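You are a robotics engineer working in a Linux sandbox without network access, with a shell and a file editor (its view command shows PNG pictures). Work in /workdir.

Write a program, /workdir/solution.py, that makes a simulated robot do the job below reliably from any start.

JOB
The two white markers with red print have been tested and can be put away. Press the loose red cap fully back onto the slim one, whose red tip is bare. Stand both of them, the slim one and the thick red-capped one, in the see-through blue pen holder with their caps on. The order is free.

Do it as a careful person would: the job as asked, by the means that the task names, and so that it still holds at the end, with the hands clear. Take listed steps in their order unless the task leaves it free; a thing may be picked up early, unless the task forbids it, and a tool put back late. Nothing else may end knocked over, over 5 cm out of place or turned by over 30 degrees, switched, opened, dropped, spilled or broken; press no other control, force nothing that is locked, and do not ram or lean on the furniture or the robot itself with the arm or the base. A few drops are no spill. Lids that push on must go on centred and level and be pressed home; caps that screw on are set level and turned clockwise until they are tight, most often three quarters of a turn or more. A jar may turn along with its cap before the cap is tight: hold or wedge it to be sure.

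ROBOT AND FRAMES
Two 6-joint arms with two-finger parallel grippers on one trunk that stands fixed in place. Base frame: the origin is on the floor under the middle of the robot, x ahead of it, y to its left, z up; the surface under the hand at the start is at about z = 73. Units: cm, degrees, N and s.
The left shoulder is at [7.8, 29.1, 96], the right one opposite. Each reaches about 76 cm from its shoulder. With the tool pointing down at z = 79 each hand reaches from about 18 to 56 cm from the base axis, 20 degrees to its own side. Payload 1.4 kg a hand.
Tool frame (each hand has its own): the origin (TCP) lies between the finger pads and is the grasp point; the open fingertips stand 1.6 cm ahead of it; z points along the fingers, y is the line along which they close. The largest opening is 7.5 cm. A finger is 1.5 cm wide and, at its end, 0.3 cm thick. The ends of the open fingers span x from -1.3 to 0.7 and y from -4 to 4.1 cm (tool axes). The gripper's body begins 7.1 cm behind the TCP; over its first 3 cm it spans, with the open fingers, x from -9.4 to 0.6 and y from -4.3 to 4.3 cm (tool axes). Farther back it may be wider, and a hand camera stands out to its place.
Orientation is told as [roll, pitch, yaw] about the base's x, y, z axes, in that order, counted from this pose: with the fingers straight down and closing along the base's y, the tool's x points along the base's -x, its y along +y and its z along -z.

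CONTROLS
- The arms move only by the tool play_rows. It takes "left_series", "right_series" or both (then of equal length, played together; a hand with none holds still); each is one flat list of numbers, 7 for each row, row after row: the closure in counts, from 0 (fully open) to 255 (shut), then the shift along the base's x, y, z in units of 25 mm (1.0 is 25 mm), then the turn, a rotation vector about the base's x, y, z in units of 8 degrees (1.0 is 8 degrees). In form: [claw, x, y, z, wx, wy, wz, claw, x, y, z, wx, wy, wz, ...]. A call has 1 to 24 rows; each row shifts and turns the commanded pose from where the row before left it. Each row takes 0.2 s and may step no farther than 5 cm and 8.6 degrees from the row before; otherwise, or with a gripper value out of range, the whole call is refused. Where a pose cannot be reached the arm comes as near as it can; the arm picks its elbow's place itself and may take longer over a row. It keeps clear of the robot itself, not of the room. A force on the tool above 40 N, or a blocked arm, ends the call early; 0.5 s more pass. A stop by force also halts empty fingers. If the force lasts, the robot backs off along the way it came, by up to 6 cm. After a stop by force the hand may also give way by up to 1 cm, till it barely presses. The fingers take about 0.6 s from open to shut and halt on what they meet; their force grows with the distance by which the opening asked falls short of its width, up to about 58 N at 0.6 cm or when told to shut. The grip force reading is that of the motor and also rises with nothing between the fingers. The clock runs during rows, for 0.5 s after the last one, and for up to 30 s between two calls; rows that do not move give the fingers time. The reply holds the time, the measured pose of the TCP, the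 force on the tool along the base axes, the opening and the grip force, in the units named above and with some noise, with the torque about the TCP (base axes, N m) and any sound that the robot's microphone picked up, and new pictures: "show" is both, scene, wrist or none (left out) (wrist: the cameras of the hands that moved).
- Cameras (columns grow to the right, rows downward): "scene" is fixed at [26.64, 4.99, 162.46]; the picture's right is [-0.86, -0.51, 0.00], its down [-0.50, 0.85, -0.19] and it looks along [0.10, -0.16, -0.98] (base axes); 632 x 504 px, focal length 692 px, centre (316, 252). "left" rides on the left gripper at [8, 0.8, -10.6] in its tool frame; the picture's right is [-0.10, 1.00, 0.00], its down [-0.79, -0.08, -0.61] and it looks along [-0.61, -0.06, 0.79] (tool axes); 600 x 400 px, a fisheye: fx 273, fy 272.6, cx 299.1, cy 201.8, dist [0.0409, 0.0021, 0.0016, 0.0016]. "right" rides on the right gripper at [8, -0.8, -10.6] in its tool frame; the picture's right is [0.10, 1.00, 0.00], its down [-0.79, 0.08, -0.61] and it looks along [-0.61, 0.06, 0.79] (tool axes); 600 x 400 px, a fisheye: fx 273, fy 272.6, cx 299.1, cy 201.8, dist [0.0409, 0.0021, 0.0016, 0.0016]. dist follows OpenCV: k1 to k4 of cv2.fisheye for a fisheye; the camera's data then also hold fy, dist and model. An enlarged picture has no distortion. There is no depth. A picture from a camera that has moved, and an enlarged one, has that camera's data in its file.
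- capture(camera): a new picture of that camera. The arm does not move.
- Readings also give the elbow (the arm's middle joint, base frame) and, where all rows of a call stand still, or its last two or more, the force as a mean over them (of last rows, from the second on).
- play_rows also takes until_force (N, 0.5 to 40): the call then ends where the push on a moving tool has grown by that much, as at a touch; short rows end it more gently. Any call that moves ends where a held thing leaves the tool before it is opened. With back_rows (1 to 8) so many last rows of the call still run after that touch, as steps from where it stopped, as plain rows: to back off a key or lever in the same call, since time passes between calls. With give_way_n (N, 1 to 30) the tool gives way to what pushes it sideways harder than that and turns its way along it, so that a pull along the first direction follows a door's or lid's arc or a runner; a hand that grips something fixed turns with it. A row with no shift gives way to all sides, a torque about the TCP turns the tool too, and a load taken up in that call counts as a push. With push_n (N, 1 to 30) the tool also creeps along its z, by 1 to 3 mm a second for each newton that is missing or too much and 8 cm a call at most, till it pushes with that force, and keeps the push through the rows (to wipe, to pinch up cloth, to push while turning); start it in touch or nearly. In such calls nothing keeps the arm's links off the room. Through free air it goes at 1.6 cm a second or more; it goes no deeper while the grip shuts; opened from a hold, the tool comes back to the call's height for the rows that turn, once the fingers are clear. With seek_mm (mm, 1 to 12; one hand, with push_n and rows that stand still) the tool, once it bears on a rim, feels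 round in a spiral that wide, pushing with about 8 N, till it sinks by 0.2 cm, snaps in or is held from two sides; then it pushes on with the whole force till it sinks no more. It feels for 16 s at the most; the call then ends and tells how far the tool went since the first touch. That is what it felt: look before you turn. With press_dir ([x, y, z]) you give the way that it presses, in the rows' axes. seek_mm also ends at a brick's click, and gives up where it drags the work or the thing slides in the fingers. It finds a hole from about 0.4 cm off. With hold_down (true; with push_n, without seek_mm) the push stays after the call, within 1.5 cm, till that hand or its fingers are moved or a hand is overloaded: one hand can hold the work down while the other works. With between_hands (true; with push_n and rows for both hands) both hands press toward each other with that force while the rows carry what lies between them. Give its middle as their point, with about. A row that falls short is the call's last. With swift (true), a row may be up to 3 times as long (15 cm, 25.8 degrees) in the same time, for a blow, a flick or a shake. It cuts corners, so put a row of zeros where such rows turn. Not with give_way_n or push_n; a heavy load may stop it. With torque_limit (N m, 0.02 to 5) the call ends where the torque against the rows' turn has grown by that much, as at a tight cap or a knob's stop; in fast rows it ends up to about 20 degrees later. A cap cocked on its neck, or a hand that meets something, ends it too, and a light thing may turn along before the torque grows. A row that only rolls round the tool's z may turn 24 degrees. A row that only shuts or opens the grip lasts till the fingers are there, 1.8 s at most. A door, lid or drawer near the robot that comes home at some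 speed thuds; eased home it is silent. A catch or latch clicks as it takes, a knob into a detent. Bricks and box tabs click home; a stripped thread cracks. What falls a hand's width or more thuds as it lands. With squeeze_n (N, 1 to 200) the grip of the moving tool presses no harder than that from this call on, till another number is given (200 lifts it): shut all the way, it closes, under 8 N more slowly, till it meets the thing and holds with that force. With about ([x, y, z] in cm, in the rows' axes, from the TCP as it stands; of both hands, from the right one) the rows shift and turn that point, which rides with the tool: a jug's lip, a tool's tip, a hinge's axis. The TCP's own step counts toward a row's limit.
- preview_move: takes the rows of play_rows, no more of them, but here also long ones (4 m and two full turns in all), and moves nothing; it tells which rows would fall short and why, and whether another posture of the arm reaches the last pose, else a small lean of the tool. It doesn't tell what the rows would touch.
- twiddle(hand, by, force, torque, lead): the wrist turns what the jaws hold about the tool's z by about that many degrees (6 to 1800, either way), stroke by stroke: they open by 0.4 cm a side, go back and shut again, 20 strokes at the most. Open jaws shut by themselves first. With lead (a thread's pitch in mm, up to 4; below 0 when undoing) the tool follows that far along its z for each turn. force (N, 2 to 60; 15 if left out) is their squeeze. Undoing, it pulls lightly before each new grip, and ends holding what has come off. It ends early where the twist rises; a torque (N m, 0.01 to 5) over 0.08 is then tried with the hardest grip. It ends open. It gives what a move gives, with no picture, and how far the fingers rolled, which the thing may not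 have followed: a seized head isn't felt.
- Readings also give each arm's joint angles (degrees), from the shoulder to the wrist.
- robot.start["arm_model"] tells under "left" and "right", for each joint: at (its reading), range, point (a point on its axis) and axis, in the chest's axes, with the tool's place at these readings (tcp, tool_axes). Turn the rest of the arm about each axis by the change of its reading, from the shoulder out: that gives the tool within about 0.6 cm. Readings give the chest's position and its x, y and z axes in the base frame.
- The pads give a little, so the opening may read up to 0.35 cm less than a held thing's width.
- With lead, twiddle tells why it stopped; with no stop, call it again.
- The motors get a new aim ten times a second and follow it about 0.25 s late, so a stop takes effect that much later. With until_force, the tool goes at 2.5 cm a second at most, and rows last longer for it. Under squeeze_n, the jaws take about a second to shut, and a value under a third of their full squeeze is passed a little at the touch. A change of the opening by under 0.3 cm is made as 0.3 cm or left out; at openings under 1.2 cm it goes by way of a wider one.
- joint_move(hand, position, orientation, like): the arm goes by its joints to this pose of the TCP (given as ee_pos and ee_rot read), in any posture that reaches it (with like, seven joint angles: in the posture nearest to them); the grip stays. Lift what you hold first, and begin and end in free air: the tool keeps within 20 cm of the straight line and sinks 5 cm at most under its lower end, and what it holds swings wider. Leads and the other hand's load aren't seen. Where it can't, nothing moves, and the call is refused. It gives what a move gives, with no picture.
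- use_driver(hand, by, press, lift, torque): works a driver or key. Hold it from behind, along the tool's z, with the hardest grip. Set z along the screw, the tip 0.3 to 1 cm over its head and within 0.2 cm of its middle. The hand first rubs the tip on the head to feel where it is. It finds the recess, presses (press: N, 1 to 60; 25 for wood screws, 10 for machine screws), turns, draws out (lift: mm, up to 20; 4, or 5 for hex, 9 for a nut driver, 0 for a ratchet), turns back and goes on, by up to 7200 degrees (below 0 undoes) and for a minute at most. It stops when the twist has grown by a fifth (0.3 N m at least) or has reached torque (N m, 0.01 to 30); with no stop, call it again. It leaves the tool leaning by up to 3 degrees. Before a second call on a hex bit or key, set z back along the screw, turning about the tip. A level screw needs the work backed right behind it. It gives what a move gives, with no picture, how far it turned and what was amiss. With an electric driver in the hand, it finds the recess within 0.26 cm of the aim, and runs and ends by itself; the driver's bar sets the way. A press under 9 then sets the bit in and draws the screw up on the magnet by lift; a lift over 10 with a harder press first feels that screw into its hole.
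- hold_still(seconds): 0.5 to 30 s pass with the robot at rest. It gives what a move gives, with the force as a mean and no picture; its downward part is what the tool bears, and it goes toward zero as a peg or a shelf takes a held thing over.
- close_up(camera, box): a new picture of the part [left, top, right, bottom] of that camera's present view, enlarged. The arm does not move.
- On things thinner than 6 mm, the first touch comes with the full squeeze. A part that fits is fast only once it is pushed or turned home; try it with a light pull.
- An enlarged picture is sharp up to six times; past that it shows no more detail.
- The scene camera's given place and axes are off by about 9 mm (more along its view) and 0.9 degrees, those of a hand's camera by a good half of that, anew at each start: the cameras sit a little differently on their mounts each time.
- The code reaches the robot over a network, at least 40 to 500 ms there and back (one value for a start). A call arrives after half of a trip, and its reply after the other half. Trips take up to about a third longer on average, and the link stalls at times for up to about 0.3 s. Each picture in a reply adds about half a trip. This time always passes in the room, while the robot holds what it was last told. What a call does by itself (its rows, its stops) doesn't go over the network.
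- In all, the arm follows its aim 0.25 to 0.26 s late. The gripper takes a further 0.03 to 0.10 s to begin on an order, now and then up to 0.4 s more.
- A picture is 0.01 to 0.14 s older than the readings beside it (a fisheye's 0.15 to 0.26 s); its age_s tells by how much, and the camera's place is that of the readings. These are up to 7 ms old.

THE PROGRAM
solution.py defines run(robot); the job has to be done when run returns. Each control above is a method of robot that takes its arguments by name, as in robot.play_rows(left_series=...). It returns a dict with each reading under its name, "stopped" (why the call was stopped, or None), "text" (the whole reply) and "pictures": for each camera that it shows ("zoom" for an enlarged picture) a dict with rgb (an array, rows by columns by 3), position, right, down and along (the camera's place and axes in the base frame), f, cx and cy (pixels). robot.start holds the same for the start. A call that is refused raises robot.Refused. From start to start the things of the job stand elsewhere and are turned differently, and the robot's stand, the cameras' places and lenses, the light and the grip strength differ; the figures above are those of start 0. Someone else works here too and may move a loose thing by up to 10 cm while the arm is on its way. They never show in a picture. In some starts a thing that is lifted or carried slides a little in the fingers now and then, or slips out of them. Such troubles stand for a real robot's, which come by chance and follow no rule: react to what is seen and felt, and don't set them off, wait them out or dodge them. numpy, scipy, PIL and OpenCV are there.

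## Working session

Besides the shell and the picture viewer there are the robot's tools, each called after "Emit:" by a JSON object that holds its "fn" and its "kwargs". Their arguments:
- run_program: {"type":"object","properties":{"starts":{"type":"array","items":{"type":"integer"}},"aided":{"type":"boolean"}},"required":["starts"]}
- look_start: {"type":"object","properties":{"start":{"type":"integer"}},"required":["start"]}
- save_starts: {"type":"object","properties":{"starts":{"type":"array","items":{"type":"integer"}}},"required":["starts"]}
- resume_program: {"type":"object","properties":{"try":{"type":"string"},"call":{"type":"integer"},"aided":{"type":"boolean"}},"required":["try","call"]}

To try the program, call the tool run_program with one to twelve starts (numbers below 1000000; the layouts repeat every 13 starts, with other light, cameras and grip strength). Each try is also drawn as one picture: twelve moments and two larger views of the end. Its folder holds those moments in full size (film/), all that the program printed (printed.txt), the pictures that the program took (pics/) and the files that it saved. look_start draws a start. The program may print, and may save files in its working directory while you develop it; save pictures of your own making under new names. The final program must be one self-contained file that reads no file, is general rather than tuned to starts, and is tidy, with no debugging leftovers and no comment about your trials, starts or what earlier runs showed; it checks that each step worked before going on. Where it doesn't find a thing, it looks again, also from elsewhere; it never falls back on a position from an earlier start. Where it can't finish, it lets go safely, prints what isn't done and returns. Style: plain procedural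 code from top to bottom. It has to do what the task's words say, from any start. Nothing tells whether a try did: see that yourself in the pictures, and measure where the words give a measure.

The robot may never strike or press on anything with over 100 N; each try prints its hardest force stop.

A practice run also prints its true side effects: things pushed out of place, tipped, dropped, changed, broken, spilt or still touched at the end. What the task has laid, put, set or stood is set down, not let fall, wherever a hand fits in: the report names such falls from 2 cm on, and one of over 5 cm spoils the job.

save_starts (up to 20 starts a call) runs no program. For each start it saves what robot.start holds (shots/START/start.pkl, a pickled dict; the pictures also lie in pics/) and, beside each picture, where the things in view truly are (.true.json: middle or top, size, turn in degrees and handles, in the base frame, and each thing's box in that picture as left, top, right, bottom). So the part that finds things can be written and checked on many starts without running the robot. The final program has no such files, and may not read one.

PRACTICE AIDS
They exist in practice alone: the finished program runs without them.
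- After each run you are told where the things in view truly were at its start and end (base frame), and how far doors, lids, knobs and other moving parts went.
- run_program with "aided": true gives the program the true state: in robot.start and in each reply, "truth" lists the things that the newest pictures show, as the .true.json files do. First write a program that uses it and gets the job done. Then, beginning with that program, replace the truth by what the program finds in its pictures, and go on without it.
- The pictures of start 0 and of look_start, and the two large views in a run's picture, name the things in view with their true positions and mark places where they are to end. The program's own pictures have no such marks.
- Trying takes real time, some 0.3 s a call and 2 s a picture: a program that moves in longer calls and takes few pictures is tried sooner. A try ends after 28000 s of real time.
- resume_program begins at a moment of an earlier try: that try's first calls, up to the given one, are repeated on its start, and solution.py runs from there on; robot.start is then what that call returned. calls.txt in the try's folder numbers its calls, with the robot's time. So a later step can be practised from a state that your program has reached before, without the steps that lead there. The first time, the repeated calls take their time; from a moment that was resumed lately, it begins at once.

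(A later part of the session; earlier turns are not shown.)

```bash
cd /workdir && cat src/b_vision.py
```

```text
# ---------------------------------------------------------------- pictures

def camera_axes(view):
    return np.array([view["right"], view["down"], view["along"]], float)


def project(view, points):
    c = (np.asarray(points, float) - view["position"]) @ camera_axes(view).T
    x, y, z = c[..., 0], c[..., 1], c[..., 2]
    if view.get("model") == "fisheye":
        r = np.hypot(x, y) + 1e-9
        t = np.arctan2(r, z)
        k, t2 = view["dist"], t * t
        scale = t * (1 + t2 * (k[0] + t2 * (k[1] + t2 * (k[2] + t2 * k[3])))) / r
    else:
        scale = 1 / np.maximum(z, 1e-3)
    return np.stack([view["cx"] + view["f"] * scale * x, view["cy"] + view.get("fy", view["f"]) * scale * y], -1)


def on_plane(view, pixel, height):
    """Where the ray through a pixel meets the level plane at that height; None if it does not."""
    x, y = (pixel[0] - view["cx"]) / view["f"], (pixel[1] - view["cy"]) / view.get("fy", view["f"])
    ray = np.array([x, y, 1.0])
    if view.get("model") == "fisheye":
        r = np.hypot(x, y) + 1e-9
        t = r
        for _ in range(5):
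            t = r / np.polyval([*view["dist"][::-1], 1], t * t)
        ray = np.array([x / r * np.sin(t), y / r * np.sin(t), np.cos(t)])
    ray = unit(ray @ camera_axes(view))
    if ray[2] > -0.2:
        return None
    return view["position"] + ray * (height - view["position"][2]) / ray[2]


def in_picture(view, points, border=0):
    pixels = project(view, points)
    size = np.array(view["rgb"].shape[1::-1])
    return np.all((pixels >= border) & (pixels <= size - 1 - border), -1)


def make_view(picture):
    """A picture with its maps: 'kind' (red, pale, either), 'tone' (brightness, two hues), 'blue' and 'wood'."""
    view = dict(picture, position=np.array(picture["position"], float), blurred={})
    r, g, b = cv2.split(cv2.GaussianBlur(picture["rgb"].astype(np.float32), (0, 0), 0.6))
    wood = (b < 0.6 * g) & (r > 0.95 * g) & (r < 1.75 * g) & (r > 25)
    level = float(np.median(r[wood])) if wood.mean() > 0.03 else 90.0
    red = ramp((r - g - 0.6 * np.maximum(g - b, 0) - 1.8 * np.maximum(b - g, 0)) / (r + 12), 0.12, 0.34)
    pale = ramp(np.minimum(b, r * 1.25) / (np.maximum(r, b / 1.25) + 5), 0.45, 0.75) * ramp(g / level, 0.35, 0.7)
    pale *= (1 - red) * ramp(r / (g + 5), 1.65, 1.35)
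    teal = ramp((b - r) / (b + 25), 0.05, 0.17) * ramp((g - r) / (b + 25), 0.02, 0.1) * ramp(g / (b + 1), 0.55, 0.68)
    view["kind"] = np.dstack([red, pale, np.minimum(red + pale, 1)])
    view["tone"] = np.dstack([np.log(r + g + 25), 1.5 * np.log((b + 20) / (g + 20)), 1.5 * np.log((r + 20) / (g + 20))])
    view["blue"] = np.dstack([teal, np.log(15 + teal * b)])
    view["wood"] = wood.astype(np.float32)
    view["level"] = level
    return view


def pixel_size(view, point):
    """Centimetres to a pixel at that point."""
    offset = point - view["position"]
    if view.get("model") == "fisheye":
        return np.linalg.norm(offset) / view["f"]
    return abs(offset @ view["along"]) / view["f"]


def sample(view, maps, points, blur):
    """The values of these maps at points in space, blurred by so many pixels."""
    step = int(np.clip(np.round(2 * np.log2(max(blur, 0.1))), -2, 9))
    pixels = project(view, points).astype(np.float32)
    values = []
    for name in maps:
        if (name, step) not in view["blurred"]:
            view["blurred"][name, step] = cv2.GaussianBlur(view[name].astype(np.float32), (0, 0), 2 ** (step / 2))
        values.append(cv2.remap(view["blurred"][name, step], pixels[..., 0], pixels[..., 1], cv2.INTER_LINEAR,
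                                borderMode=cv2.BORDER_REPLICATE))
    return values


def level_grid(xs, ys, height):
    x, y = np.meshgrid(xs, ys, indexing="ij")
    return np.dstack([x, y, np.full(x.shape, height)])


def optimise(score, spread, bands, first, prior=0.004):
    """Maximise score(offsets, band) by narrowing a cloud of guesses, band by band."""
    rng = np.random.default_rng(0)
    spread = np.asarray(spread, float)
    n = len(spread)
    mean, root = np.zeros(n), np.eye(n)
    for i, band in enumerate(bands):
        for j in range(7 if i < len(bands) - 1 else 11):
            z = mean + rng.standard_normal((first if i + j == 0 else 220, n)) @ root.T
            z[0] = mean
            best = z[np.argsort(prior * np.sum(z * z, 1) - score(z * spread, band))[:24]]
            offsets = best - (mean if i + j else best[:6].mean(0))
            covariance = offsets.T @ offsets / len(best)
            if i + j:
                covariance = 0.75 * covariance + 0.25 * root @ root.T
            mean, root = best[:12 if i + j else 6].mean(0), np.linalg.cholesky(covariance + 1e-8 * np.eye(n))
        root = root * 1.5
    return mean * spread, float(score(mean[None] * spread, bands[-1])[0])


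# ---------------------------------------------------------------- markers and the cap in a picture

def outline(name, spacing):
    """Probes on a shape's outline: s, radius, sideways part, part along the axis, colour, is a seam, weight."""
    pieces = SHAPES[name]
    probes = []
    for s0, s1, r0, r1, colour in pieces:
        n = max(1, int(round((s1 - s0) / spacing)))
        weight = (s1 - s0) / n * (2 if r0 < 0.2 else 1)
        for t in (np.arange(n) + 0.5) / n:
            probes += [(s0 + t * (s1 - s0), r0 + t * (r1 - r0), side, 0, colour, 0, weight) for side in (-1, 1)]
    rims = [(0.0, pieces[0][2], -1, pieces[0][4], 0), (pieces[-1][1], pieces[-1][3], 1, pieces[-1][4], 0)]
    if len(pieces) > 1:
        rims.append((pieces[-1][0], pieces[-1][2], -1, RED, 1))
    for s, radius, way, colour, seam in rims:
        for a in np.radians([-40, -15, 15, 40]):
            probes.append((s, radius, np.sin(a), way * np.cos(a), colour, seam, 0.35 if radius < 0.2 or name == "cap" else 0.7))
    return np.array(probes)


def outline_points(view, probes, feet, axes):
    """For each guess and each probe: the point on the outline as this camera sees it, and the way out there."""
    s, radius, side, end, _, seam = (probes[:, i][None, :, None] for i in range(6))
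    axes = axes[:, None]
    centres = feet[:, None] + axes * s
    rays = unit(centres - view["position"])
    sideways = unit(np.cross(axes, rays))
    away = np.where((seam > 0) | (end * np.sum(axes * rays, -1, keepdims=True) > 0), 1, -1)
    points = centres + radius * (side * sideways + np.abs(end) * away * np.cross(axes, sideways))
    flat = np.where(end == 0, 1, np.abs(np.sum(axes * rays, -1, keepdims=True)))
    return points, unit(flat * side * sideways + end * np.cross(rays, sideways))


def outline_scores(view, probes, feet, axes, band):
    """For each guess and each probe: is there an edge, with the thing's colour on its inner side?"""
    points, normals = outline_points(view, probes, feet, axes)
    pixel = pixel_size(view, points[0].mean(0))
    band = max(band, 1.2 * pixel)
    depth = np.minimum(band, np.maximum(probes[:, 1], 0.3 * np.abs(probes[:, 3])))[:, None]
    inner, inner_tone = sample(view, ("kind", "tone"), points - normals * depth, 0.5 * band / pixel)
    outer, outer_tone = sample(view, ("kind", "tone"), points + normals * band, 0.5 * band / pixel)
    index, colour = np.arange(len(probes)), probes[:, 4].astype(int)
    inner, outer = inner[:, index, colour], outer[:, index, colour]
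    step = np.maximum(np.linalg.norm(inner_tone - outer_tone, axis=-1) - 0.08, 0)
    edge = step / (step + 0.25) * np.where(colour == RED, 0.7 * inner, 0.35 + 0.55 * inner)
    return edge + (1 - edge) * np.maximum(inner - outer, 0)


def snap_to_edges(view, probes, placed, x, spread):
    """Refine the offsets x by least squares on the picture's nearest edges, with the spread as what was known before."""
    for _ in range(3):
        nudged = x + np.r_[np.zeros((1, len(x))), np.diag(0.01 * spread)]
        points, normals = outline_points(view, probes, *placed(nudged))
        pixel = pixel_size(view, points[0].mean(0))
        reach = max(0.13, 3 * pixel)
        steps = np.linspace(-reach, reach, 25)
        profile = sample(view, ["rgb"], points[0][:, None] + normals[0][:, None] * steps[:, None], 0.012 / pixel + 0.5)[0]
        slope = np.linalg.norm(np.gradient(profile, axis=1), axis=-1) * np.cos(steps / reach)
        peak = np.maximum(slope - 0.65 * slope.max(1, keepdims=True), 0) + 1e-9
        misses = peak @ steps / peak.sum(1)
        trust = probes[:, 6] / probes[:, 6].sum() * outline_scores(view, probes, *placed(x[None]), 0.12)[0]
        # The last unknown is by how much all edges seem to lie too far out.
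        slopes = np.c_[100 * np.sum((points[1:] - points[0]) * normals[0], -1).T, np.full(len(probes), 0.012)]
        before, step, noise = np.r_[x / (spread + 1e-9), 0], np.zeros(len(x) + 1), 0.015 + 0.4 * pixel
        for _ in range(5):
            weights = 12 * trust / (noise ** 2 + 0.5 * (misses - slopes @ step) ** 2)
            step = np.linalg.solve(slopes.T * weights @ slopes + np.eye(len(step)), slopes.T * weights @ misses - before)
        x = x + step[:-1] * spread
    debug_edges(probes, misses - slopes[:, :-1] @ step[:-1], trust)
    return x


def fit_thing(view, guess, shift, swing, bands, normal=None, span=None):
    """Fit a shape to a picture, or only its part within span.

    shift: the spread of its place (cm) along its axis, along normal and square to both;
    swing: the spread of its axis (degrees) in the last two directions. normal is level if left out."""
    debug_args(view, guess, shift, swing, bands, normal, span)
    name, axis = guess["name"], guess["axis"]
    span = span or (0, LENGTH[name])
    probes = outline(name, (span[1] - span[0]) / 26)
    keep = (probes[:, 0] >= span[0]) & (probes[:, 0] <= span[1])
    shown = keep & in_picture(view, guess["foot"] + probes[:, :1] * axis, 3)
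    if probes[shown, 6].sum() < 0.4 * probes[keep, 6].sum():
        return dict(guess, score=0.0)
    probes = probes[shown]
    weights = probes[:, 6] / probes[:, 6].sum()
    pivot = weights @ probes[:, 0]
    if normal is None:
        normal = [0, 1, 0] if stands(guess) else np.cross(UP, axis)
    directions, spread = frame(axis, normal).T, np.array([*shift, *swing], float)

    def placed(x):
        axes = unit(axis + np.radians(x[:, 3:]) @ directions[1:])
        return along(guess, pivot) + x[:, :3] @ directions - pivot * axes, axes

    def scores(x, band):
        return outline_scores(view, probes, *placed(x), band) @ weights

    x, score = optimise(scores, spread, bands, 1500 if max(shift) < 1 else 4000)
    snapped = snap_to_edges(view, probes, placed, x, spread)[None]
    feet, axes = placed(snapped if scores(snapped, bands[-1])[0] > 0.75 * score else x[None])
    debug_fit(view, [make_thing(name, feet[0], axes[0], score)], name)
    return make_thing(name, feet[0], axes[0], score)


def mouth_first(view, cap):
    """The lying cap with its axis from the wider end, its mouth, to the closed one."""
    sideways = unit(np.cross(cap["axis"], middle(cap) - view["position"]))
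    radii = np.linspace(0.45, 0.85, 41)
    widths = []
    for stations in (np.linspace(0.1, 0.25, 5), CAP_LENGTH - np.linspace(0.1, 0.25, 5)):
        lines = [along(cap, stations[:, None, None]) + side * sideways * radii[:, None] for side in (-1, 1)]
        slopes = [np.linalg.norm(np.gradient(sample(view, ["tone"], line, 1)[0][..., 1:].mean(0), axis=0), axis=-1) for line in lines]
        widths.append(sum(radii[np.argmax(slope)] for slope in slopes))
    debug("   widths", widths)
    return cap if widths[0] >= widths[1] else dict(cap, foot=along(cap, CAP_LENGTH), axis=-cap["axis"])


def red_spots(view, height):
    """Places at that height where the picture shows something red, the largest first."""
    _, _, stats, centres = cv2.connectedComponentsWithStats((view["kind"][..., RED] > 0.55).astype(np.uint8))
    spots = []
    for i in 1 + np.argsort(-stats[1:, 4]):
        point = on_plane(view, centres[i], height)
        if point is not None and 12 < point[0] < 75 and abs(point[1]) < 50:
            if stats[i, 4] >= 2 and 0.06 < stats[i, 4] * pixel_size(view, point) ** 2 < 16:
                spots.append(point)
    return spots[:14]


def rough_guesses(view, name, standing):
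    """Likely places of a thing on the desk, one for each red spot, the best first."""
    probes = outline(name, 0.7)
    weights = probes[:, 6] / probes[:, 6].sum()
    guesses = []
    for spot in red_spots(view, DESK + (CAP_LENGTH / 2 if standing else RADIUS[name])):
        if standing:
            feet = spot + level_grid(np.linspace(-1, 1, 9), np.linspace(-1, 1, 9), -CAP_LENGTH / 2).reshape(-1, 3)
            axes = np.tile(UP, (len(feet), 1))
        else:
            a, s, d = map(np.ravel, np.meshgrid(np.arange(0, 360, 5.0), np.arange(0.2, LENGTH[name], 0.6), [-0.2, 0.2]))
            axes = heading(a)
            feet = spot - axes * s[:, None] + heading(a + 90) * d[:, None]
        scores = outline_scores(view, probes, feet, axes, 0.4) @ weights
        best = int(np.argmax(scores))
        guesses.append(make_thing(name, feet[best], axes[best], float(scores[best])))
    distinct = []
    for guess in sorted(guesses, key=lambda g: -g["score"]):
        if all(np.linalg.norm(middle(guess) - middle(other)) > 1.5 for other in distinct):
            distinct.append(guess)
    return distinct


# ---------------------------------------------------------------- the holder and the free desk in a picture

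def blue_spots(view):
    """Places where the picture shows much of the holder's blue, the bluest first."""
    grid = level_grid(np.arange(15, 80, 0.5), np.arange(-45, 45, 0.5), RIM - 2)
    blue = sample(view, ["blue"], grid, 0.5)[0][..., 0] * in_picture(view, grid)
    density = cv2.GaussianBlur(blue, (0, 0), 4)
    peaks = np.argwhere((density == cv2.dilate(density, np.ones((17, 17)))) & (density > 0.05))
    return [grid[i, j] + 2 * UP for i, j in sorted(peaks, key=lambda at: -density[tuple(at)])[:3]]


def rough_cross(view, centre, reach):
    """The place and turn at which four thin blue lines meet best on the plane of the holder's rim."""
    cell = 0.125
    offsets = np.arange(-reach - 4, reach + 4, cell)
    grid = level_grid(centre[0] + offsets, centre[1] + offsets, RIM)
    plane = sample(view, ["blue"], grid, 0.4 * cell / pixel_size(view, centre))[0][..., 1].copy()
    lines = ramp(cv2.morphologyEx(plane, cv2.MORPH_TOPHAT, np.ones((5, 5))), 0.04, 0.3) * in_picture(view, grid)
    lines = cv2.GaussianBlur(lines.astype(np.float32), (0, 0), 1.2)
    spokes = []
    for direction in heading(np.arange(0, 360, 5.0)):
        kernel = np.zeros((61, 61), np.float32)
        cells = np.round(30 + np.linspace(0.6, 3.7, 30)[:, None] * direction[:2] / cell).astype(int)
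        np.add.at(kernel, tuple(cells.T), 1 / 30)
        spokes.append(np.sqrt(np.maximum(cv2.filter2D(lines, -1, kernel, borderType=cv2.BORDER_CONSTANT), 0)))
    scores = sum(np.roll(spokes, -int(round(a / 5)), 0) for a in SPOKES)
    k, i, j = np.unravel_index(np.argmax(scores), scores.shape)
    return grid[i, j], 5.0 * k


def cross_marks():
    """Points on the dividers' top edges, and the direction across the edge at each."""
    points, normals = [], []
    for a in SPOKES:
        for r in np.linspace(0.7, 3.8, 8):
            points.append(heading(a) * r)
            normals.append(heading(a + 90))
        for side in (-8, -5, 5, 8):
            points.append(heading(a + side) * SPOKE_LENGTH)
            normals.append(heading(a + side))
    return np.array(points), np.array(normals)


def fit_holder(view, centre, reach, doubt):
    """The middle of the holder's rim and its turn. doubt: the spread of the camera's tilt (degrees)."""
    debug_args(view, centre, reach, doubt)
    top, spin = rough_cross(view, centre, reach)
    points, normals = cross_marks()
    pixel, ray = pixel_size(view, top), unit(top - view["position"])
    best = None
    for quarter in (0, 90, 180, 270):
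        def score(x, band):
            R = Rotation.from_rotvec(np.radians(x[:, 3:])).as_matrix() @ turn(UP, spin + quarter)
            on = (top + x[:, :3] @ np.array([[1, 0, 0], [0, 1, 0], ray]))[:, None] + points @ R.transpose(0, 2, 1)
            aside = normals @ R.transpose(0, 2, 1) * max(band, 1.8 * pixel)
            blur = 0.2 * band / pixel
            line, left, right = (sample(view, ["blue"], on + way * aside, blur)[0][..., 1] for way in (0, 1, -1))
            return np.tanh(4 * np.maximum(line - np.maximum(left, right), 0)).mean(1)

        x, value = optimise(score, [0.2, 0.2, 1.5, doubt, doubt, 3], [0.5, 0.3, 0.2], 800)
        if best is None or value > best["score"]:
            best = {"top": top + [x[0], x[1], 0] + ray * x[2], "spin": spin + quarter + x[5], "score": value,
                    "tilt": x[3:5]}
    debug_fit(view, [best], "holder")
    return best


def free_desk(view, things):
    """For cells of half a centimetre, the distance to the nearest one that is neither bare desk nor one of these things."""
    wood = view["wood"].copy()
    for thing in things:
        a, b = project(view, ends(thing)).astype(int).tolist()
        cv2.line(wood, a, b, 1.0, int(3.4 / pixel_size(view, thing["foot"])))
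    grid = level_grid(np.arange(0, 80, 0.5), np.arange(-50, 50, 0.5), DESK)
    bare = sample({**view, "wood": wood, "blurred": {}}, ["wood"], grid, 0.4 / pixel_size(view, grid[70, 100]))[0] > 0.5
    return 0.5 * cv2.distanceTransform((bare & in_picture(view, grid)).astype(np.uint8), cv2.DIST_L2, 5)
```

```bash
cd /workdir && cat src/e_plan.py; cat dev/refit.py dev/res.py dev/sub.py dev/plan.py dev/x1.py; ls runs
```

```text
# ---------------------------------------------------------------- choosing grips and places

def grip_at(name, s, slope):
    """A thing in the tool frame, pinched at s, its axis turned by slope from the tool's x toward the wrist."""
    axis = np.array([np.cos(np.radians(slope)), 0.0, -np.sin(np.radians(slope))])
    return make_thing(name, PAD - s * axis, axis)


def placing_pose(held, foot, axis, side):
    """The tool's pose that puts the held thing there, with the fingers closing along side."""
    R = frame(axis, side) @ frame(held["axis"], [0, 1, 0]).T
    return foot - R @ held["foot"], R


def closing_sides(held, thing):
    """Directions in which the fingers may close on a thing on the desk, each with a cost."""
    if stands(thing):
        return [(0.0, side) for side in heading(np.arange(0, 360, 10.0))]
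    level = np.cross(thing["axis"], UP) * np.sign(held["axis"][0])
    return [(abs(roll) / 25, turn(thing["axis"], roll) @ level) for roll in (0, -10, 10)]


def free_room(points):
    """The least distance from these points to where the desk is not bare."""
    cells = np.clip((2 * np.array(points)[:, :2] + [0, 100]).astype(int), 0, np.array(state["free"].shape) - 1)
    return float(state["free"][cells[:, 0], cells[:, 1]].min())


def risk(hand, pose, rise, spheres, ignore=None):
    """How cramped the hand is at the pose, and its joints up to `rise` over it; infinite where it cannot be."""
    joints = joint_margin(hand, pose)
    if joints < 2:
        return np.inf
    points, radii = placed_spheres(spheres, pose)
    margins = np.array([(min(joints, joint_margin(hand, raised(pose, rise))) - 2) / 5,
                        (clearance(points, radii, ignore) - 0.2) / 0.8,
                        (np.min((points[:, 2] - radii)[6:]) - DESK - 0.2) / 0.8])
    return float(np.exp(-margins).sum()) if margins.min() > 0 else np.inf


def cheapest(options):
    """The option whose first item, its cost, is least; None if none is feasible. After failures the choice varies."""
    return min((option for option in options if option[0] < np.inf), default=None,
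               key=lambda option: option[0] + 0.5 * state["failures"] * state["dice"].random())


def best_grasp(thing, grips):
    """Of the grips (cost, hand, thing in the tool frame), the easiest here: cost, hand, grip and closing side."""
    spheres, options = hand_spheres(OPENING), []
    for later, hand, held in grips:
        for extra, side in closing_sides(held, thing):
            pose = placing_pose(held, thing["foot"], thing["axis"], side)
            cost = later + extra + risk(hand, pose, 7, spheres, thing["name"])
            if cost < np.inf:
                options.append((cost + 0.5 * np.exp(-free_room(placed_spheres(spheres[:2], pose)[0])), hand, held, side))
    return cheapest(options)


def best_place(hand, grips):
    """Where to put the held thing down so that it can be taken with one of the grips: cost and tool pose."""
    held, spheres, options = state["held"][hand], hand_spheres(OPENING), []
    name, standing = held["name"], abs(held["axis"][2]) > 0.85
    for centre in level_grid(np.arange(29, 47, 4.0), np.arange(-18, 19, 4.0), DESK).reshape(-1, 3):
        for axis in [UP] if standing else heading(np.arange(0, 360, 30.0)):
            thing = make_thing(name, centre if standing else centre + RADIUS[name] * UP - axis * LENGTH[name] / 2, axis)
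            points = np.linspace(*ends(thing), 6)
            room = min(free_room(points) + 1, clearance(points, np.zeros(6)))
            for extra, side in closing_sides(held, thing)[::3] * (room > 1):
                pose = placing_pose(held, thing["foot"], axis, side)
                cost = risk(hand, pose, 5, spheres) + 2 * np.exp(1 - room / 1.5)
                options.append((cost + np.linalg.norm(pose[0] - hand_pose(hand)[0]) / 200, pose, thing))
    ranked = []
    for cost, pose, thing in sorted((o for o in options if o[0] < np.inf), key=lambda option: option[0])[:120]:
        again = best_grasp(thing, grips)
        ranked.append((cost + (again[0] if again else 5 + angle(thing["axis"], [0, -1, 0]) / 30), pose))
    return cheapest(ranked)


def compartments(holder):
    """Offsets from the holder's axis to the middle of each of its empty compartments."""
    offsets = 2.46 * heading(holder["spin"] + (SPOKES + np.r_[SPOKES[1:], 360]) / 2)
    return [o for o in offsets if all(np.linalg.norm(o - used) > 1.8 for used in state["stored"].values())]


def best_insertion(hand, held):
    """How to stand the held marker in the holder: cost, the compartment's offset and the closing side."""
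    spheres, options = hand_spheres(OPENING - 1), []
    for offset in compartments(state["holder"]):
        foot = state["holder"]["top"] + offset - (RIM - HOLDER_FLOOR) * UP
        for side in heading(np.arange(0, 360, 10.0)):
            pose = placing_pose(held, foot, UP, side)
            cost = risk(hand, pose, 17, spheres)
            if cost < np.inf:
                cost += 0.5 * risk(hand, (pose[0] - 5 * pose[1][:, 2], pose[1]), 4, spheres)
                options.append((cost + 0.03 * (2.46 - offset @ pose[1][:, 2]) * (not state["stored"]), offset, side))
    return cheapest(options)


def storing_grips(name):
    """Grips by the cap's end that let a hand stand the marker in the holder."""
    grips = [(hand, grip_at(name, LENGTH[name] - 1.4, slope)) for hand in HANDS for slope in (156, 164, 172)]
    plans = [best_insertion(hand, held) for hand, held in grips]
    return [(plan[0], *grip) for plan, grip in zip(plans, grips) if plan]


def arm_spheres(hand, pose, gap, held=None):
    """The hand at a pose and, with ample girth, its forearm."""
    points, radii = placed_spheres(hand_spheres(gap, held), pose)
    places = chain(hand, joints_for(hand, pose))[1]
    return np.r_[points, np.linspace(places[2], places[3], 4)], np.r_[radii, [8.0] * 4]


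def best_lookout(hand, working_pose):
    """From where the hand's camera watches the other hand work over the holder: cost and tool pose."""
    worker, spheres, options = other_hand(hand), hand_spheres(7.5), []
    busy = arm_spheres(worker, working_pose, OPENING, state["held"][worker])
    ahead = unit(across(working_pose[1][:, 2], UP))
    for bearing in np.arange(-110, 111, 10.0):
        for slope in (30, 38, 46):
            for distance in (26, 30, 34, 40):
                pose = viewing_pose(hand, state["holder"]["top"], bearing, slope, distance)
                cost = risk(hand, pose, 0, spheres)
                if cost < np.inf:
                    room = distance_between(arm_spheres(hand, pose, 7.5), busy)
                    cost += np.exp((3 - room) / 1.5) + (heading(bearing) @ ahead) ** 2 + distance / 30 + abs(slope - 38) / 60
                    options.append((cost if room > 3 else np.inf, pose))
    return cheapest(options)


def best_capping():
    """Where the right hand stands the marker and how the left brings the cap: cost, spot and both closing sides."""
    marker, cap = state["held"]["right"], state["held"]["left"]
    spheres, options = hand_spheres(1.2), []
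    cap_sides = np.arange(-55, -29, 5.0) if abs(cap["axis"][2]) > 0.85 else np.arange(135, 180, 5.0)
    for spot in level_grid(np.arange(27, 40, 2.0), np.arange(-8, 11, 2.0), DESK).reshape(-1, 3):
        if np.linalg.norm((spot - state["arm"]["right"]["base"])[:2]) < 36:
            continue  # the right elbow would rise into the left hand's way
        for marker_side in heading(np.arange(18, 31, 4.0)):
            below = placing_pose(marker, spot, UP, marker_side)
            cost = risk("right", below, 4, spheres) + np.exp(1.5 - free_room([spot]))
            cost += 0.5 * np.exp(-free_room([below[0] + below[1] @ [-9.4, 0, -7.1]]) / 2)
            for cap_side in heading(cap_sides) if cost < np.inf else []:
                above = placing_pose(cap, spot + SHOULDER * UP, UP, cap_side)
                room = distance_between(placed_spheres(spheres, below), placed_spheres(spheres, above))
                options.append((cost + risk("left", above, 8, spheres) + 2 * np.exp(-room), spot, marker_side, cap_side))
    return cheapest(options)
import sys,pickle,glob,os,json; sys.path.insert(0,'/workdir/dev')
exec(''.join(open(f'/workdir/src/{n}.py').read() for n in('a_base','dbg','b_vision')))
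from pic import load
os.system('rm -rf /tmp/f; mkdir /tmp/f'); FITDIR[0]='/tmp/f/'
_c={}
def case(run,n):
    """view and args of fit n of a run"""
    d=glob.glob(f'/workdir/runs/{run}*')[0]
    pos,cx,f,chk,a=pickle.load(open(f'{d}/arg_{n:03d}.pkl','rb'))
    if d not in _c: _c[d]=[(j[:-5],json.load(open(j))) for j in sorted(glob.glob(d+'/pics/*.json')) if 'true' not in j]
    for p,j in _c[d]:
        if np.allclose(j['position'],pos,atol=0.02) and abs(j['f']-f)<0.5:
            v=load(p)
            if int(v['rgb'][::7,::7].astype(int).sum())==chk: return make_view(v),a
    raise KeyError(n)


def restore(robot, path):
    import pickle
    state.clear()
    state.update(pickle.load(open("/workdir/runs/" + path, "rb")), robot=robot)
    state["reply"] = robot.hold_still(seconds=0.5)
def sub(f,*pairs):
    s=open(f).read()
    for a,b in zip(pairs[::2],pairs[1::2]):
        assert s.count(a)>=1,(f,a)
        s=s.replace(a,b)
    open(f,'w').write(s)
import sys,pickle,json,time
exec(open('solution.py').read())
class Rb: pass
def setup(n):
    rb=Rb(); rb.start=pickle.load(open(f'shots/{n}/start.pkl','rb')); begin(rb)
    T={}
    for c in ('scene','left','right'):
        for t in json.load(open(f'shots/{n}/pics/000_{c}.true.json'))['things']:
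            if 'centre' in t and t['centre'][0]<61 and (t['name']=='pen holder' or t['centre'][0]<52): T[t['name']]=t
    sx,sy,_=T['red ink slim permanent marker']['centre']
    ax=np.array([0,-1.,0])
    state['things']={'bare':make_thing('bare',np.array([sx,sy,73.65])-ax*6.35,ax),'thick':make_thing('thick',np.array([sx,sy+17,73.85])-ax*6.9,ax),'cap':make_thing('cap',[sx-10.1,sy+8.6,73],UP)}
    state['holder']={'top':np.array(T['pen holder']['centre'])+[0,0,5.5],'spin':T['pen holder']['yaw']+40.}
    state['free']=np.full((160,200),6.0); state['free'][:int(2*(sx-27))]=0
    return sx,sy
if __name__=='__main__':
  for n in [0,1,2,3,4,5,7,8,9,10,11,12]:
    sx,sy=setup(n); t0=time.time()
    print('==',n,sx,sy,state['holder']['top'])
    for name in ('thick','slim'):
        G=storing_grips(name)
        if name=='thick':
            g=best_grasp(state['things'][name],G)
            if not g: print('  NO GRASP',[(round(x[0],2),x[1]) for x in G]); g=(0,)+min(G,key=lambda x:x[0])[1:]+(np.zeros(3),)
        else:
            state['held']['right']=grip_at('slim',7.5,20); pl=best_place('right',G); th=to_base(state['held']['right'],pl[1]); state['held']['right']=None
            g=best_grasp(th,G); print('  place',round(pl[0],2),show(th))
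        c,hand,held,side=g
        ins=best_insertion(hand,held); state['held'][hand]=held
        over=placing_pose(held,state['holder']['top']+ins[1]+(5.5 if state['stored'] else 3)*UP,UP,ins[2])
        lo=best_lookout(other_hand(hand),over)
        cv=lo and camera_view(other_hand(hand),lo[1]); d=lo and state['holder']['top']-cv['position']
        print('  ',name,hand,'cost %.2f'%c,held['axis'],side,'ins %.2f'%ins[0],ins[1],'head %.0f'%azimuth(over[1][:,2]),'margin %.0f'%joint_margin(hand,over),'look',lo and '%.2f az %.0f el %.0f d %.0f'%(lo[0],azimuth(d),angle(d,-UP)*-1+90,np.linalg.norm(d)),'%.1fs'%(time.time()-t0))
        state['held'][hand]=None; state['things'].pop(name,None); state['stored'][name]=ins[1]
        if name=='thick':
            a=best_grasp(state['things']['cap'],[(0,'left',grip_at('cap',2.9,112)),(.3,'left',grip_at('cap',2.9,118))]); del state['things']['cap']
            b=best_grasp(state['things']['bare'],[(0,'right',grip_at('bare',7.5,20))]); del state['things']['bare']
            state['held']={'left':a[2],'right':grip_at('bare',7.5,20)}
            p=best_capping(); state['held']=dict.fromkeys(HANDS)
            print('   cap %.2f %.0f'%(a[0],azimuth(a[3])),'bare',b and round(b[0],2),'capping %.2f'%p[0],p[1],round(azimuth(p[2])),round(azimuth(p[3])),'%.1fs'%(time.time()-t0))
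  print([round(joint_margin(h,p)) for h,p in lookouts()],[round(joint_margin(h,parking_pose(h))) for h in HANDS])


def restore(robot, path):
    import pickle
    state.clear()
    state.update(pickle.load(open("/workdir/runs/" + path, "rb")), robot=robot)
    state["reply"] = robot.hold_still(seconds=0.5)


def run(robot):
    restore(robot, "011_start100/state_043_insert.pkl")
    print(state["reply"]["text"])
    hand = "left"
    def log(tag):
        p, R = hand_pose(hand); a = state["aim"][hand]
        q, qa = joints_for(hand, (p, R)), joints_for(hand, a)
        print(tag, "p", p, "lag", a[0] - p, "q", q, "e", qa - q, "F", state["reply"][hand + "_ft_force"])
    log("start")
    for d, n in [([0, 0, .4], 7), ([0, 0, -.4], 9), ([.4, 0, 0], 6), ([-.4, 0, 0], 8), ([0, .4, 0], 5), ([0, -.4, 0], 7)]:
        for i in range(n):
            a = state["aim"][hand]
            move(hand, (a[0] + d, a[1]))
            log(str(d))
002_start1
003_start1
004_start11
004_start2
004_start3
005_start3
006_start2
007_start2
008_start2
009_start3
010_start3
011_start100
011_start101
011_start104
012_start100
```

```bash
cd /workdir && ls runs/012_start100 | head; cut -c1-260 runs/012_start100/printed.txt | head -80
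```

```text
calls.txt
film
film.png
pics
printed.txt
solution.py
time: 48.3
left_ee_pos: [54.51, -4.17, 100.9]
left_ee_rot: [2.2, -82.1, -60.4]
left_ft_force: [0.2, -0.4, 1.3]
left_mean force: [0.62, 0.2, 1.69]
left_torque: [0.03, 0.07, 0.05]
left_finger_gap: 1.72
left_grip_force: 57.9
left_joint angles: [27.3, 29.1, 0.0, 98.8, -28.7, 59.4, -5.0]
left_elbow: [19.2, 23.2, 119.1]
right_ee_pos: [41.54, -11.31, 98.39]
right_ee_rot: [4.4, -41.8, 23.6]
right_ft_force: [-2.6, -1.1, -1.4]
right_mean force: [-2.88, -1.8, -1.14]
right_torque: [-0.07, 0.06, 0.01]
right_finger_gap: 7.49
right_grip_force: 0.1
right_joint angles: [26.5, 0.8, 0.0, 110.3, 27.0, 87.5, 2.1]
right_elbow: [8.1, -28.9, 122.41]
chest position: [-0.0, 0.0, 96.0]
chest axes: [[1.0, 0.0, 0.0], [0.0, 1.0, 0.0], [0.0, 0.0, 1.0]]
start p [ 54.51  -4.17 100.9 ] lag [-0.09  0.22 -1.52] q [ 27.28  29.09  98.89 -28.81  59.43  -4.99] e [-0.59  1.33  0.36 -0.04 -2.18 -1.49] F [0.2, -0.4, 1.3]
[0, 0, 0.4] p [ 54.52  -4.16 100.91] lag [-0.1   0.21 -1.13] q [ 27.26  29.09  98.87 -28.78  59.41  -5.  ] e [-0.58  0.96 -0.03  0.72 -2.16 -1.48] F [-1.0, 0.9, 0.9]
[0, 0, 0.4] p [ 54.43  -4.11 100.68] lag [-0.01  0.16 -0.5 ] q [ 27.26  29.04  98.87 -28.03  59.45  -5.01] e [-0.58  0.64 -0.45  0.77 -2.19 -1.47] F [-2.4, 1.3, -1.1]
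[0, 0, 0.4] p [ 54.47  -4.13 100.76] lag [-0.05  0.18 -0.18] q [ 27.24  29.07  98.3  -27.14  59.33  -5.02] e [-0.55  0.25 -0.33  0.67 -2.08 -1.46] F [-4.1, 2.6, -2.6]
[0, 0, 0.4] p [ 54.53  -4.16 100.96] lag [-0.11  0.21  0.02] q [ 27.24  29.03  97.77 -26.45  59.34  -5.03] e [-0.56 -0.04 -0.26  0.78 -2.09 -1.45] F [-1.0, 0.1, -1.6]
[0, 0, 0.4] p [ 54.59  -4.21 101.13] lag [-0.17  0.26  0.25] q [ 27.26  29.03  97.05 -25.39  59.38  -5.03] e [-0.58 -0.38 -0.    0.52 -2.13 -1.45] F [-1.8, 0.3, -3.0]
[0, 0, 0.4] p [ 54.55  -4.22 101.56] lag [-0.13  0.27  0.22] q [ 27.3   28.62  96.63 -24.57  59.41  -5.02] e [-0.62 -0.29 -0.07  0.5  -2.16 -1.46] F [0.1, 0.4, -5.4]
[0, 0, 0.4] p [ 54.56  -4.22 101.95] lag [-0.14  0.27  0.23] q [ 27.29  28.33  96.23 -23.99  59.4   -5.01] e [-0.61 -0.31 -0.16  0.73 -2.14 -1.48] F [-0.3, -0.1, -3.1]
[0, 0, -0.4] p [ 54.56  -4.23 101.93] lag [-0.14  0.28 -0.15] q [ 27.27  28.38  96.19 -23.99  59.28  -5.03] e [-0.59 -0.05  0.37 -0.07 -2.03 -1.45] F [-1.9, 1.4, -1.7]
[0, 0, -0.4] p [ 54.61  -4.24 102.15] lag [-0.19  0.29 -0.77] q [ 27.28  28.28  96.32 -24.6   59.36  -5.01] e [-0.59  0.37  0.73 -0.27 -2.11 -1.47] F [4.1, -1.2, 1.3]
[0, 0, -0.4] p [ 54.55  -4.2  101.89] lag [-0.13  0.25 -0.91] q [ 27.27  28.34  96.86 -25.2   59.36  -5.03] e [-0.58  0.64  0.66 -0.47 -2.1  -1.46] F [3.5, -2.1, 0.3]
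[0, 0, -0.4] p [ 54.55  -4.23 101.8 ] lag [-0.13  0.28 -1.22] q [ 27.3   28.45  97.23 -26.03  59.37  -5.03] e [-0.62  0.88  0.74 -0.44 -2.12 -1.45] F [-1.0, 0.6, 0.8]
[0, 0, -0.4] p [ 54.45  -4.16 101.6 ] lag [-0.03  0.21 -1.42] q [ 27.27  28.38  98.04 -27.    59.34  -5.04] e [-0.59  1.31  0.37 -0.26 -2.09 -1.44] F [0.0, -0.5, 1.3]
[0, 0, -0.4] p [ 54.5   -4.21 101.34] lag [-0.08  0.26 -1.56] q [ 27.3   28.74  98.23 -27.68  59.37  -5.06] e [-0.62  1.31  0.6  -0.38 -2.11 -1.42] F [0.2, 0.4, 2.0]
[0, 0, -0.4] p [ 54.46  -4.19 101.05] lag [-0.04  0.24 -1.67] q [ 27.3   28.91  98.79 -28.52  59.36  -5.02] e [-0.62  1.51  0.46 -0.32 -2.1  -1.46] F [0.8, -0.2, 2.3]
[0, 0, -0.4] p [ 54.45  -4.18 100.56] lag [-0.03  0.23 -1.58] q [ 27.3   29.31  99.28 -29.3   59.37  -5.07] e [-0.62  1.5   0.37 -0.33 -2.11 -1.41] F [0.6, -1.4, 2.4]
[0, 0, -0.4] p [ 54.53  -4.26 100.22] lag [-0.11  0.31 -1.64] q [ 27.34  29.85  99.4  -30.07  59.4   -5.04] e [-0.66  1.35  0.64 -0.33 -2.14 -1.44] F [0.6, 0.5, 2.0]
[0.4, 0, 0] p [54.61 -4.21 99.58] lag [ 0.21  0.26 -1.  ] q [ 27.21  30.53  99.38 -30.13  59.19  -5.03] e [-0.75  1.36 -0.47  0.18 -2.16 -1.5 ] F [-5.0, 2.6, -0.3]
[0.4, 0, 0] p [54.95 -4.28 99.82] lag [ 0.27  0.33 -1.24] q [ 27.06  31.01  98.32 -29.88  58.93  -5.11] e [-0.83  1.58 -0.55  0.4  -2.12 -1.47] F [-7.3, 3.1, -0.5]
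[0.4, 0, 0] p [55.31 -4.45 99.88] lag [ 0.31  0.5  -1.3 ] q [ 27.01  31.79  97.14 -29.69  58.77  -5.11] e [-0.99  1.5  -0.52  0.7  -2.17 -1.53] F [-4.9, 2.3, -0.7]
[0.4, 0, 0] p [55.78 -4.4  99.87] lag [ 0.24  0.45 -1.29] q [ 26.72  32.56  95.92 -29.22  58.59  -5.14] e [-0.92  1.44 -0.48  0.72 -2.2  -1.54] F [-4.3, 2.0, 0.8]
[0.4, 0, 0] p [56.12 -4.46 99.95] lag [ 0.3   0.51 -1.37] q [ 26.56  33.18  94.8  -28.82  58.32  -5.14] e [-0.97  1.52 -0.54  0.82 -2.14 -1.59] F [-6.1, 2.0, -0.4]
[0.4, 0, 0] p [56.53 -4.47 99.91] lag [ 0.29  0.52 -1.33] q [ 26.35  33.96  93.52 -28.18  58.12  -5.2 ] e [-0.97  1.47 -0.47  0.69 -2.15 -1.57] F [-7.8, 3.9, -0.2]
[-0.4, 0, 0] p [56.48 -4.47 99.87] lag [-0.06  0.52 -1.29] q [ 26.38  33.9   93.71 -28.31  58.15  -5.17] e [-0.79  0.81  0.55  0.31 -1.97 -1.56] F [2.2, -2.7, 0.2]
[-0.4, 0, 0] p [56.11 -4.45 99.18] lag [-0.09  0.5  -0.6 ] q [ 26.54  33.83  94.81 -28.52  58.23  -5.14] e [-0.74  0.16  0.64  0.02 -1.84 -1.54] F [3.2, -1.8, -0.3]
[-0.4, 0, 0] p [55.8  -4.39 98.75] lag [-0.18  0.44 -0.17] q [ 26.63  33.61  95.62 -28.42  58.25  -5.18] e [-0.61 -0.32  0.99 -0.57 -1.65 -1.45] F [3.9, -1.4, -1.7]
[-0.4, 0, 0] p [55.4  -4.28 98.75] lag [-0.18  0.33 -0.17] q [ 26.75  32.78  96.99 -28.99  58.48  -5.13] e [-0.52 -0.19  0.78 -0.49 -1.66 -1.45] F [8.2, -2.6, -1.6]
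[-0.4, 0, 0] p [55.04 -4.32 98.8 ] lag [-0.22  0.37 -0.22] q [ 26.98  32.16  97.87 -29.26  58.6   -5.15] e [-0.52 -0.27  1.04 -0.69 -1.57 -1.38] F [5.1, -2.7, -1.2]
[-0.4, 0, 0] p [54.64 -4.33 98.77] lag [-0.22  0.38 -0.19] q [ 27.22  31.51  99.02 -29.77  58.85  -5.15] e [-0.54 -0.3   1.02 -0.63 -1.59 -1.33] F [7.0, -3.2, -1.4]
[-0.4, 0, 0] p [54.21 -4.36 98.81] lag [-0.19  0.41 -0.23] q [ 27.51  30.75 100.14 -30.17  59.14  -5.14] e [-0.6  -0.23  1.01 -0.69 -1.66 -1.29] F [5.3, -1.7, -1.3]
[-0.4, 0, 0] p [53.83 -4.29 98.84] lag [-0.21  0.34 -0.26] q [ 27.66  30.01 101.25 -30.56  59.28  -5.12] e [-0.51 -0.17  0.99 -0.75 -1.57 -1.26] F [5.6, -1.4, -1.0]
[0, 0.4, 0] p [53.77 -4.06 98.72] lag [-0.15  0.51 -0.14] q [ 27.46  29.78 101.81 -30.76  59.19  -5.15] e [-0.78 -0.29  0.97 -0.67 -1.94 -1.33] F [4.2, -2.5, -0.2]
[0, 0.4, 0] p [53.62 -3.78 98.86] lag [-0.    0.63 -0.28] q [ 27.23  29.15 102.54 -30.96  58.95  -5.14] e [-1.   -0.01  0.76 -0.6  -2.15 -1.44] F [8.3, -5.0, -2.1]
[0, 0.4, 0] p [53.68 -3.34 98.8 ] lag [-0.06  0.59 -0.22] q [ 26.68  28.92 102.94 -30.95  58.42  -5.24] e [-0.93 -0.11  0.88 -0.73 -2.07 -1.45] F [5.8, -2.9, -1.9]
[0, 0.4, 0] p [53.75 -3.   98.82] lag [-0.13  0.65 -0.24] q [ 26.27  28.7  103.22 -30.98  58.11  -5.27] e [-0.99 -0.23  1.1  -0.81 -2.23 -1.53] F [3.6, -2.5, -1.3]
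[0, 0.4, 0] p [53.61 -2.61 98.86] lag [ 0.01  0.66 -0.28] q [ 25.89  28.1  104.15 -31.38  57.73  -5.32] e [-1.08  0.04  0.67 -0.52 -2.31 -1.59] F [6.7, -2.2, -0.1]
[0, -0.4, 0] p [53.51 -2.8  98.86] lag [ 0.11  0.45 -0.28] q [ 26.11  28.15 104.08 -31.36  57.75  -5.3 ] e [-0.82  0.32  0.25 -0.44 -1.86 -1.5 ] F [-1.4, 1.8, -0.1]
[0, -0.4, 0] p [53.48 -2.84 98.87] lag [ 0.14  0.09 -0.29] q [ 26.21  28.09 104.15 -31.39  57.94  -5.29] e [-0.45  0.71 -0.33 -0.29 -1.6  -1.4 ] F [-1.6, 1.9, -1.3]
[0, -0.4, 0] p [53.38 -3.31 99.11] lag [ 0.24  0.16 -0.53] q [ 26.79  28.14 103.79 -31.48  58.41  -5.25] e [-0.57  1.01 -0.49 -0.09 -1.61 -1.33] F [-2.7, 2.3, -1.5]
[0, -0.4, 0] p [53.51 -3.66 99.61] lag [ 0.11  0.11 -1.03] q [ 27.15  28.18 102.99 -31.36  58.85  -5.26] e [-0.47  1.31 -0.22 -0.08 -1.59 -1.22] F [-4.7, 2.8, -0.8]
[0, -0.4, 0] p [53.44 -4.15 99.81] lag [ 0.18  0.2  -1.23] q [ 27.73  28.35 102.46 -31.28  59.32  -5.25] e [-0.59  1.49 -0.23 -0.02 -1.61 -1.13] F [-5.1, 3.2, -0.1]
[0, -0.4, 0] p [53.43 -4.5  99.7 ] lag [ 0.19  0.15 -1.12] q [ 28.17  28.73 102.17 -31.43  59.86  -5.2 ] e [-0.58  1.47 -0.48  0.27 -1.7  -1.08] F [-5.2, 3.7, -1.0]
[0, -0.4, 0] p [53.57 -4.94 99.87] lag [ 0.05  0.19 -1.29] q [ 28.56  29.25 101.16 -31.21  60.14  -5.25] e [-0.51  1.31 -0.04  0.2  -1.54 -0.93] F [-4.1, 3.2, -0.2]
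```

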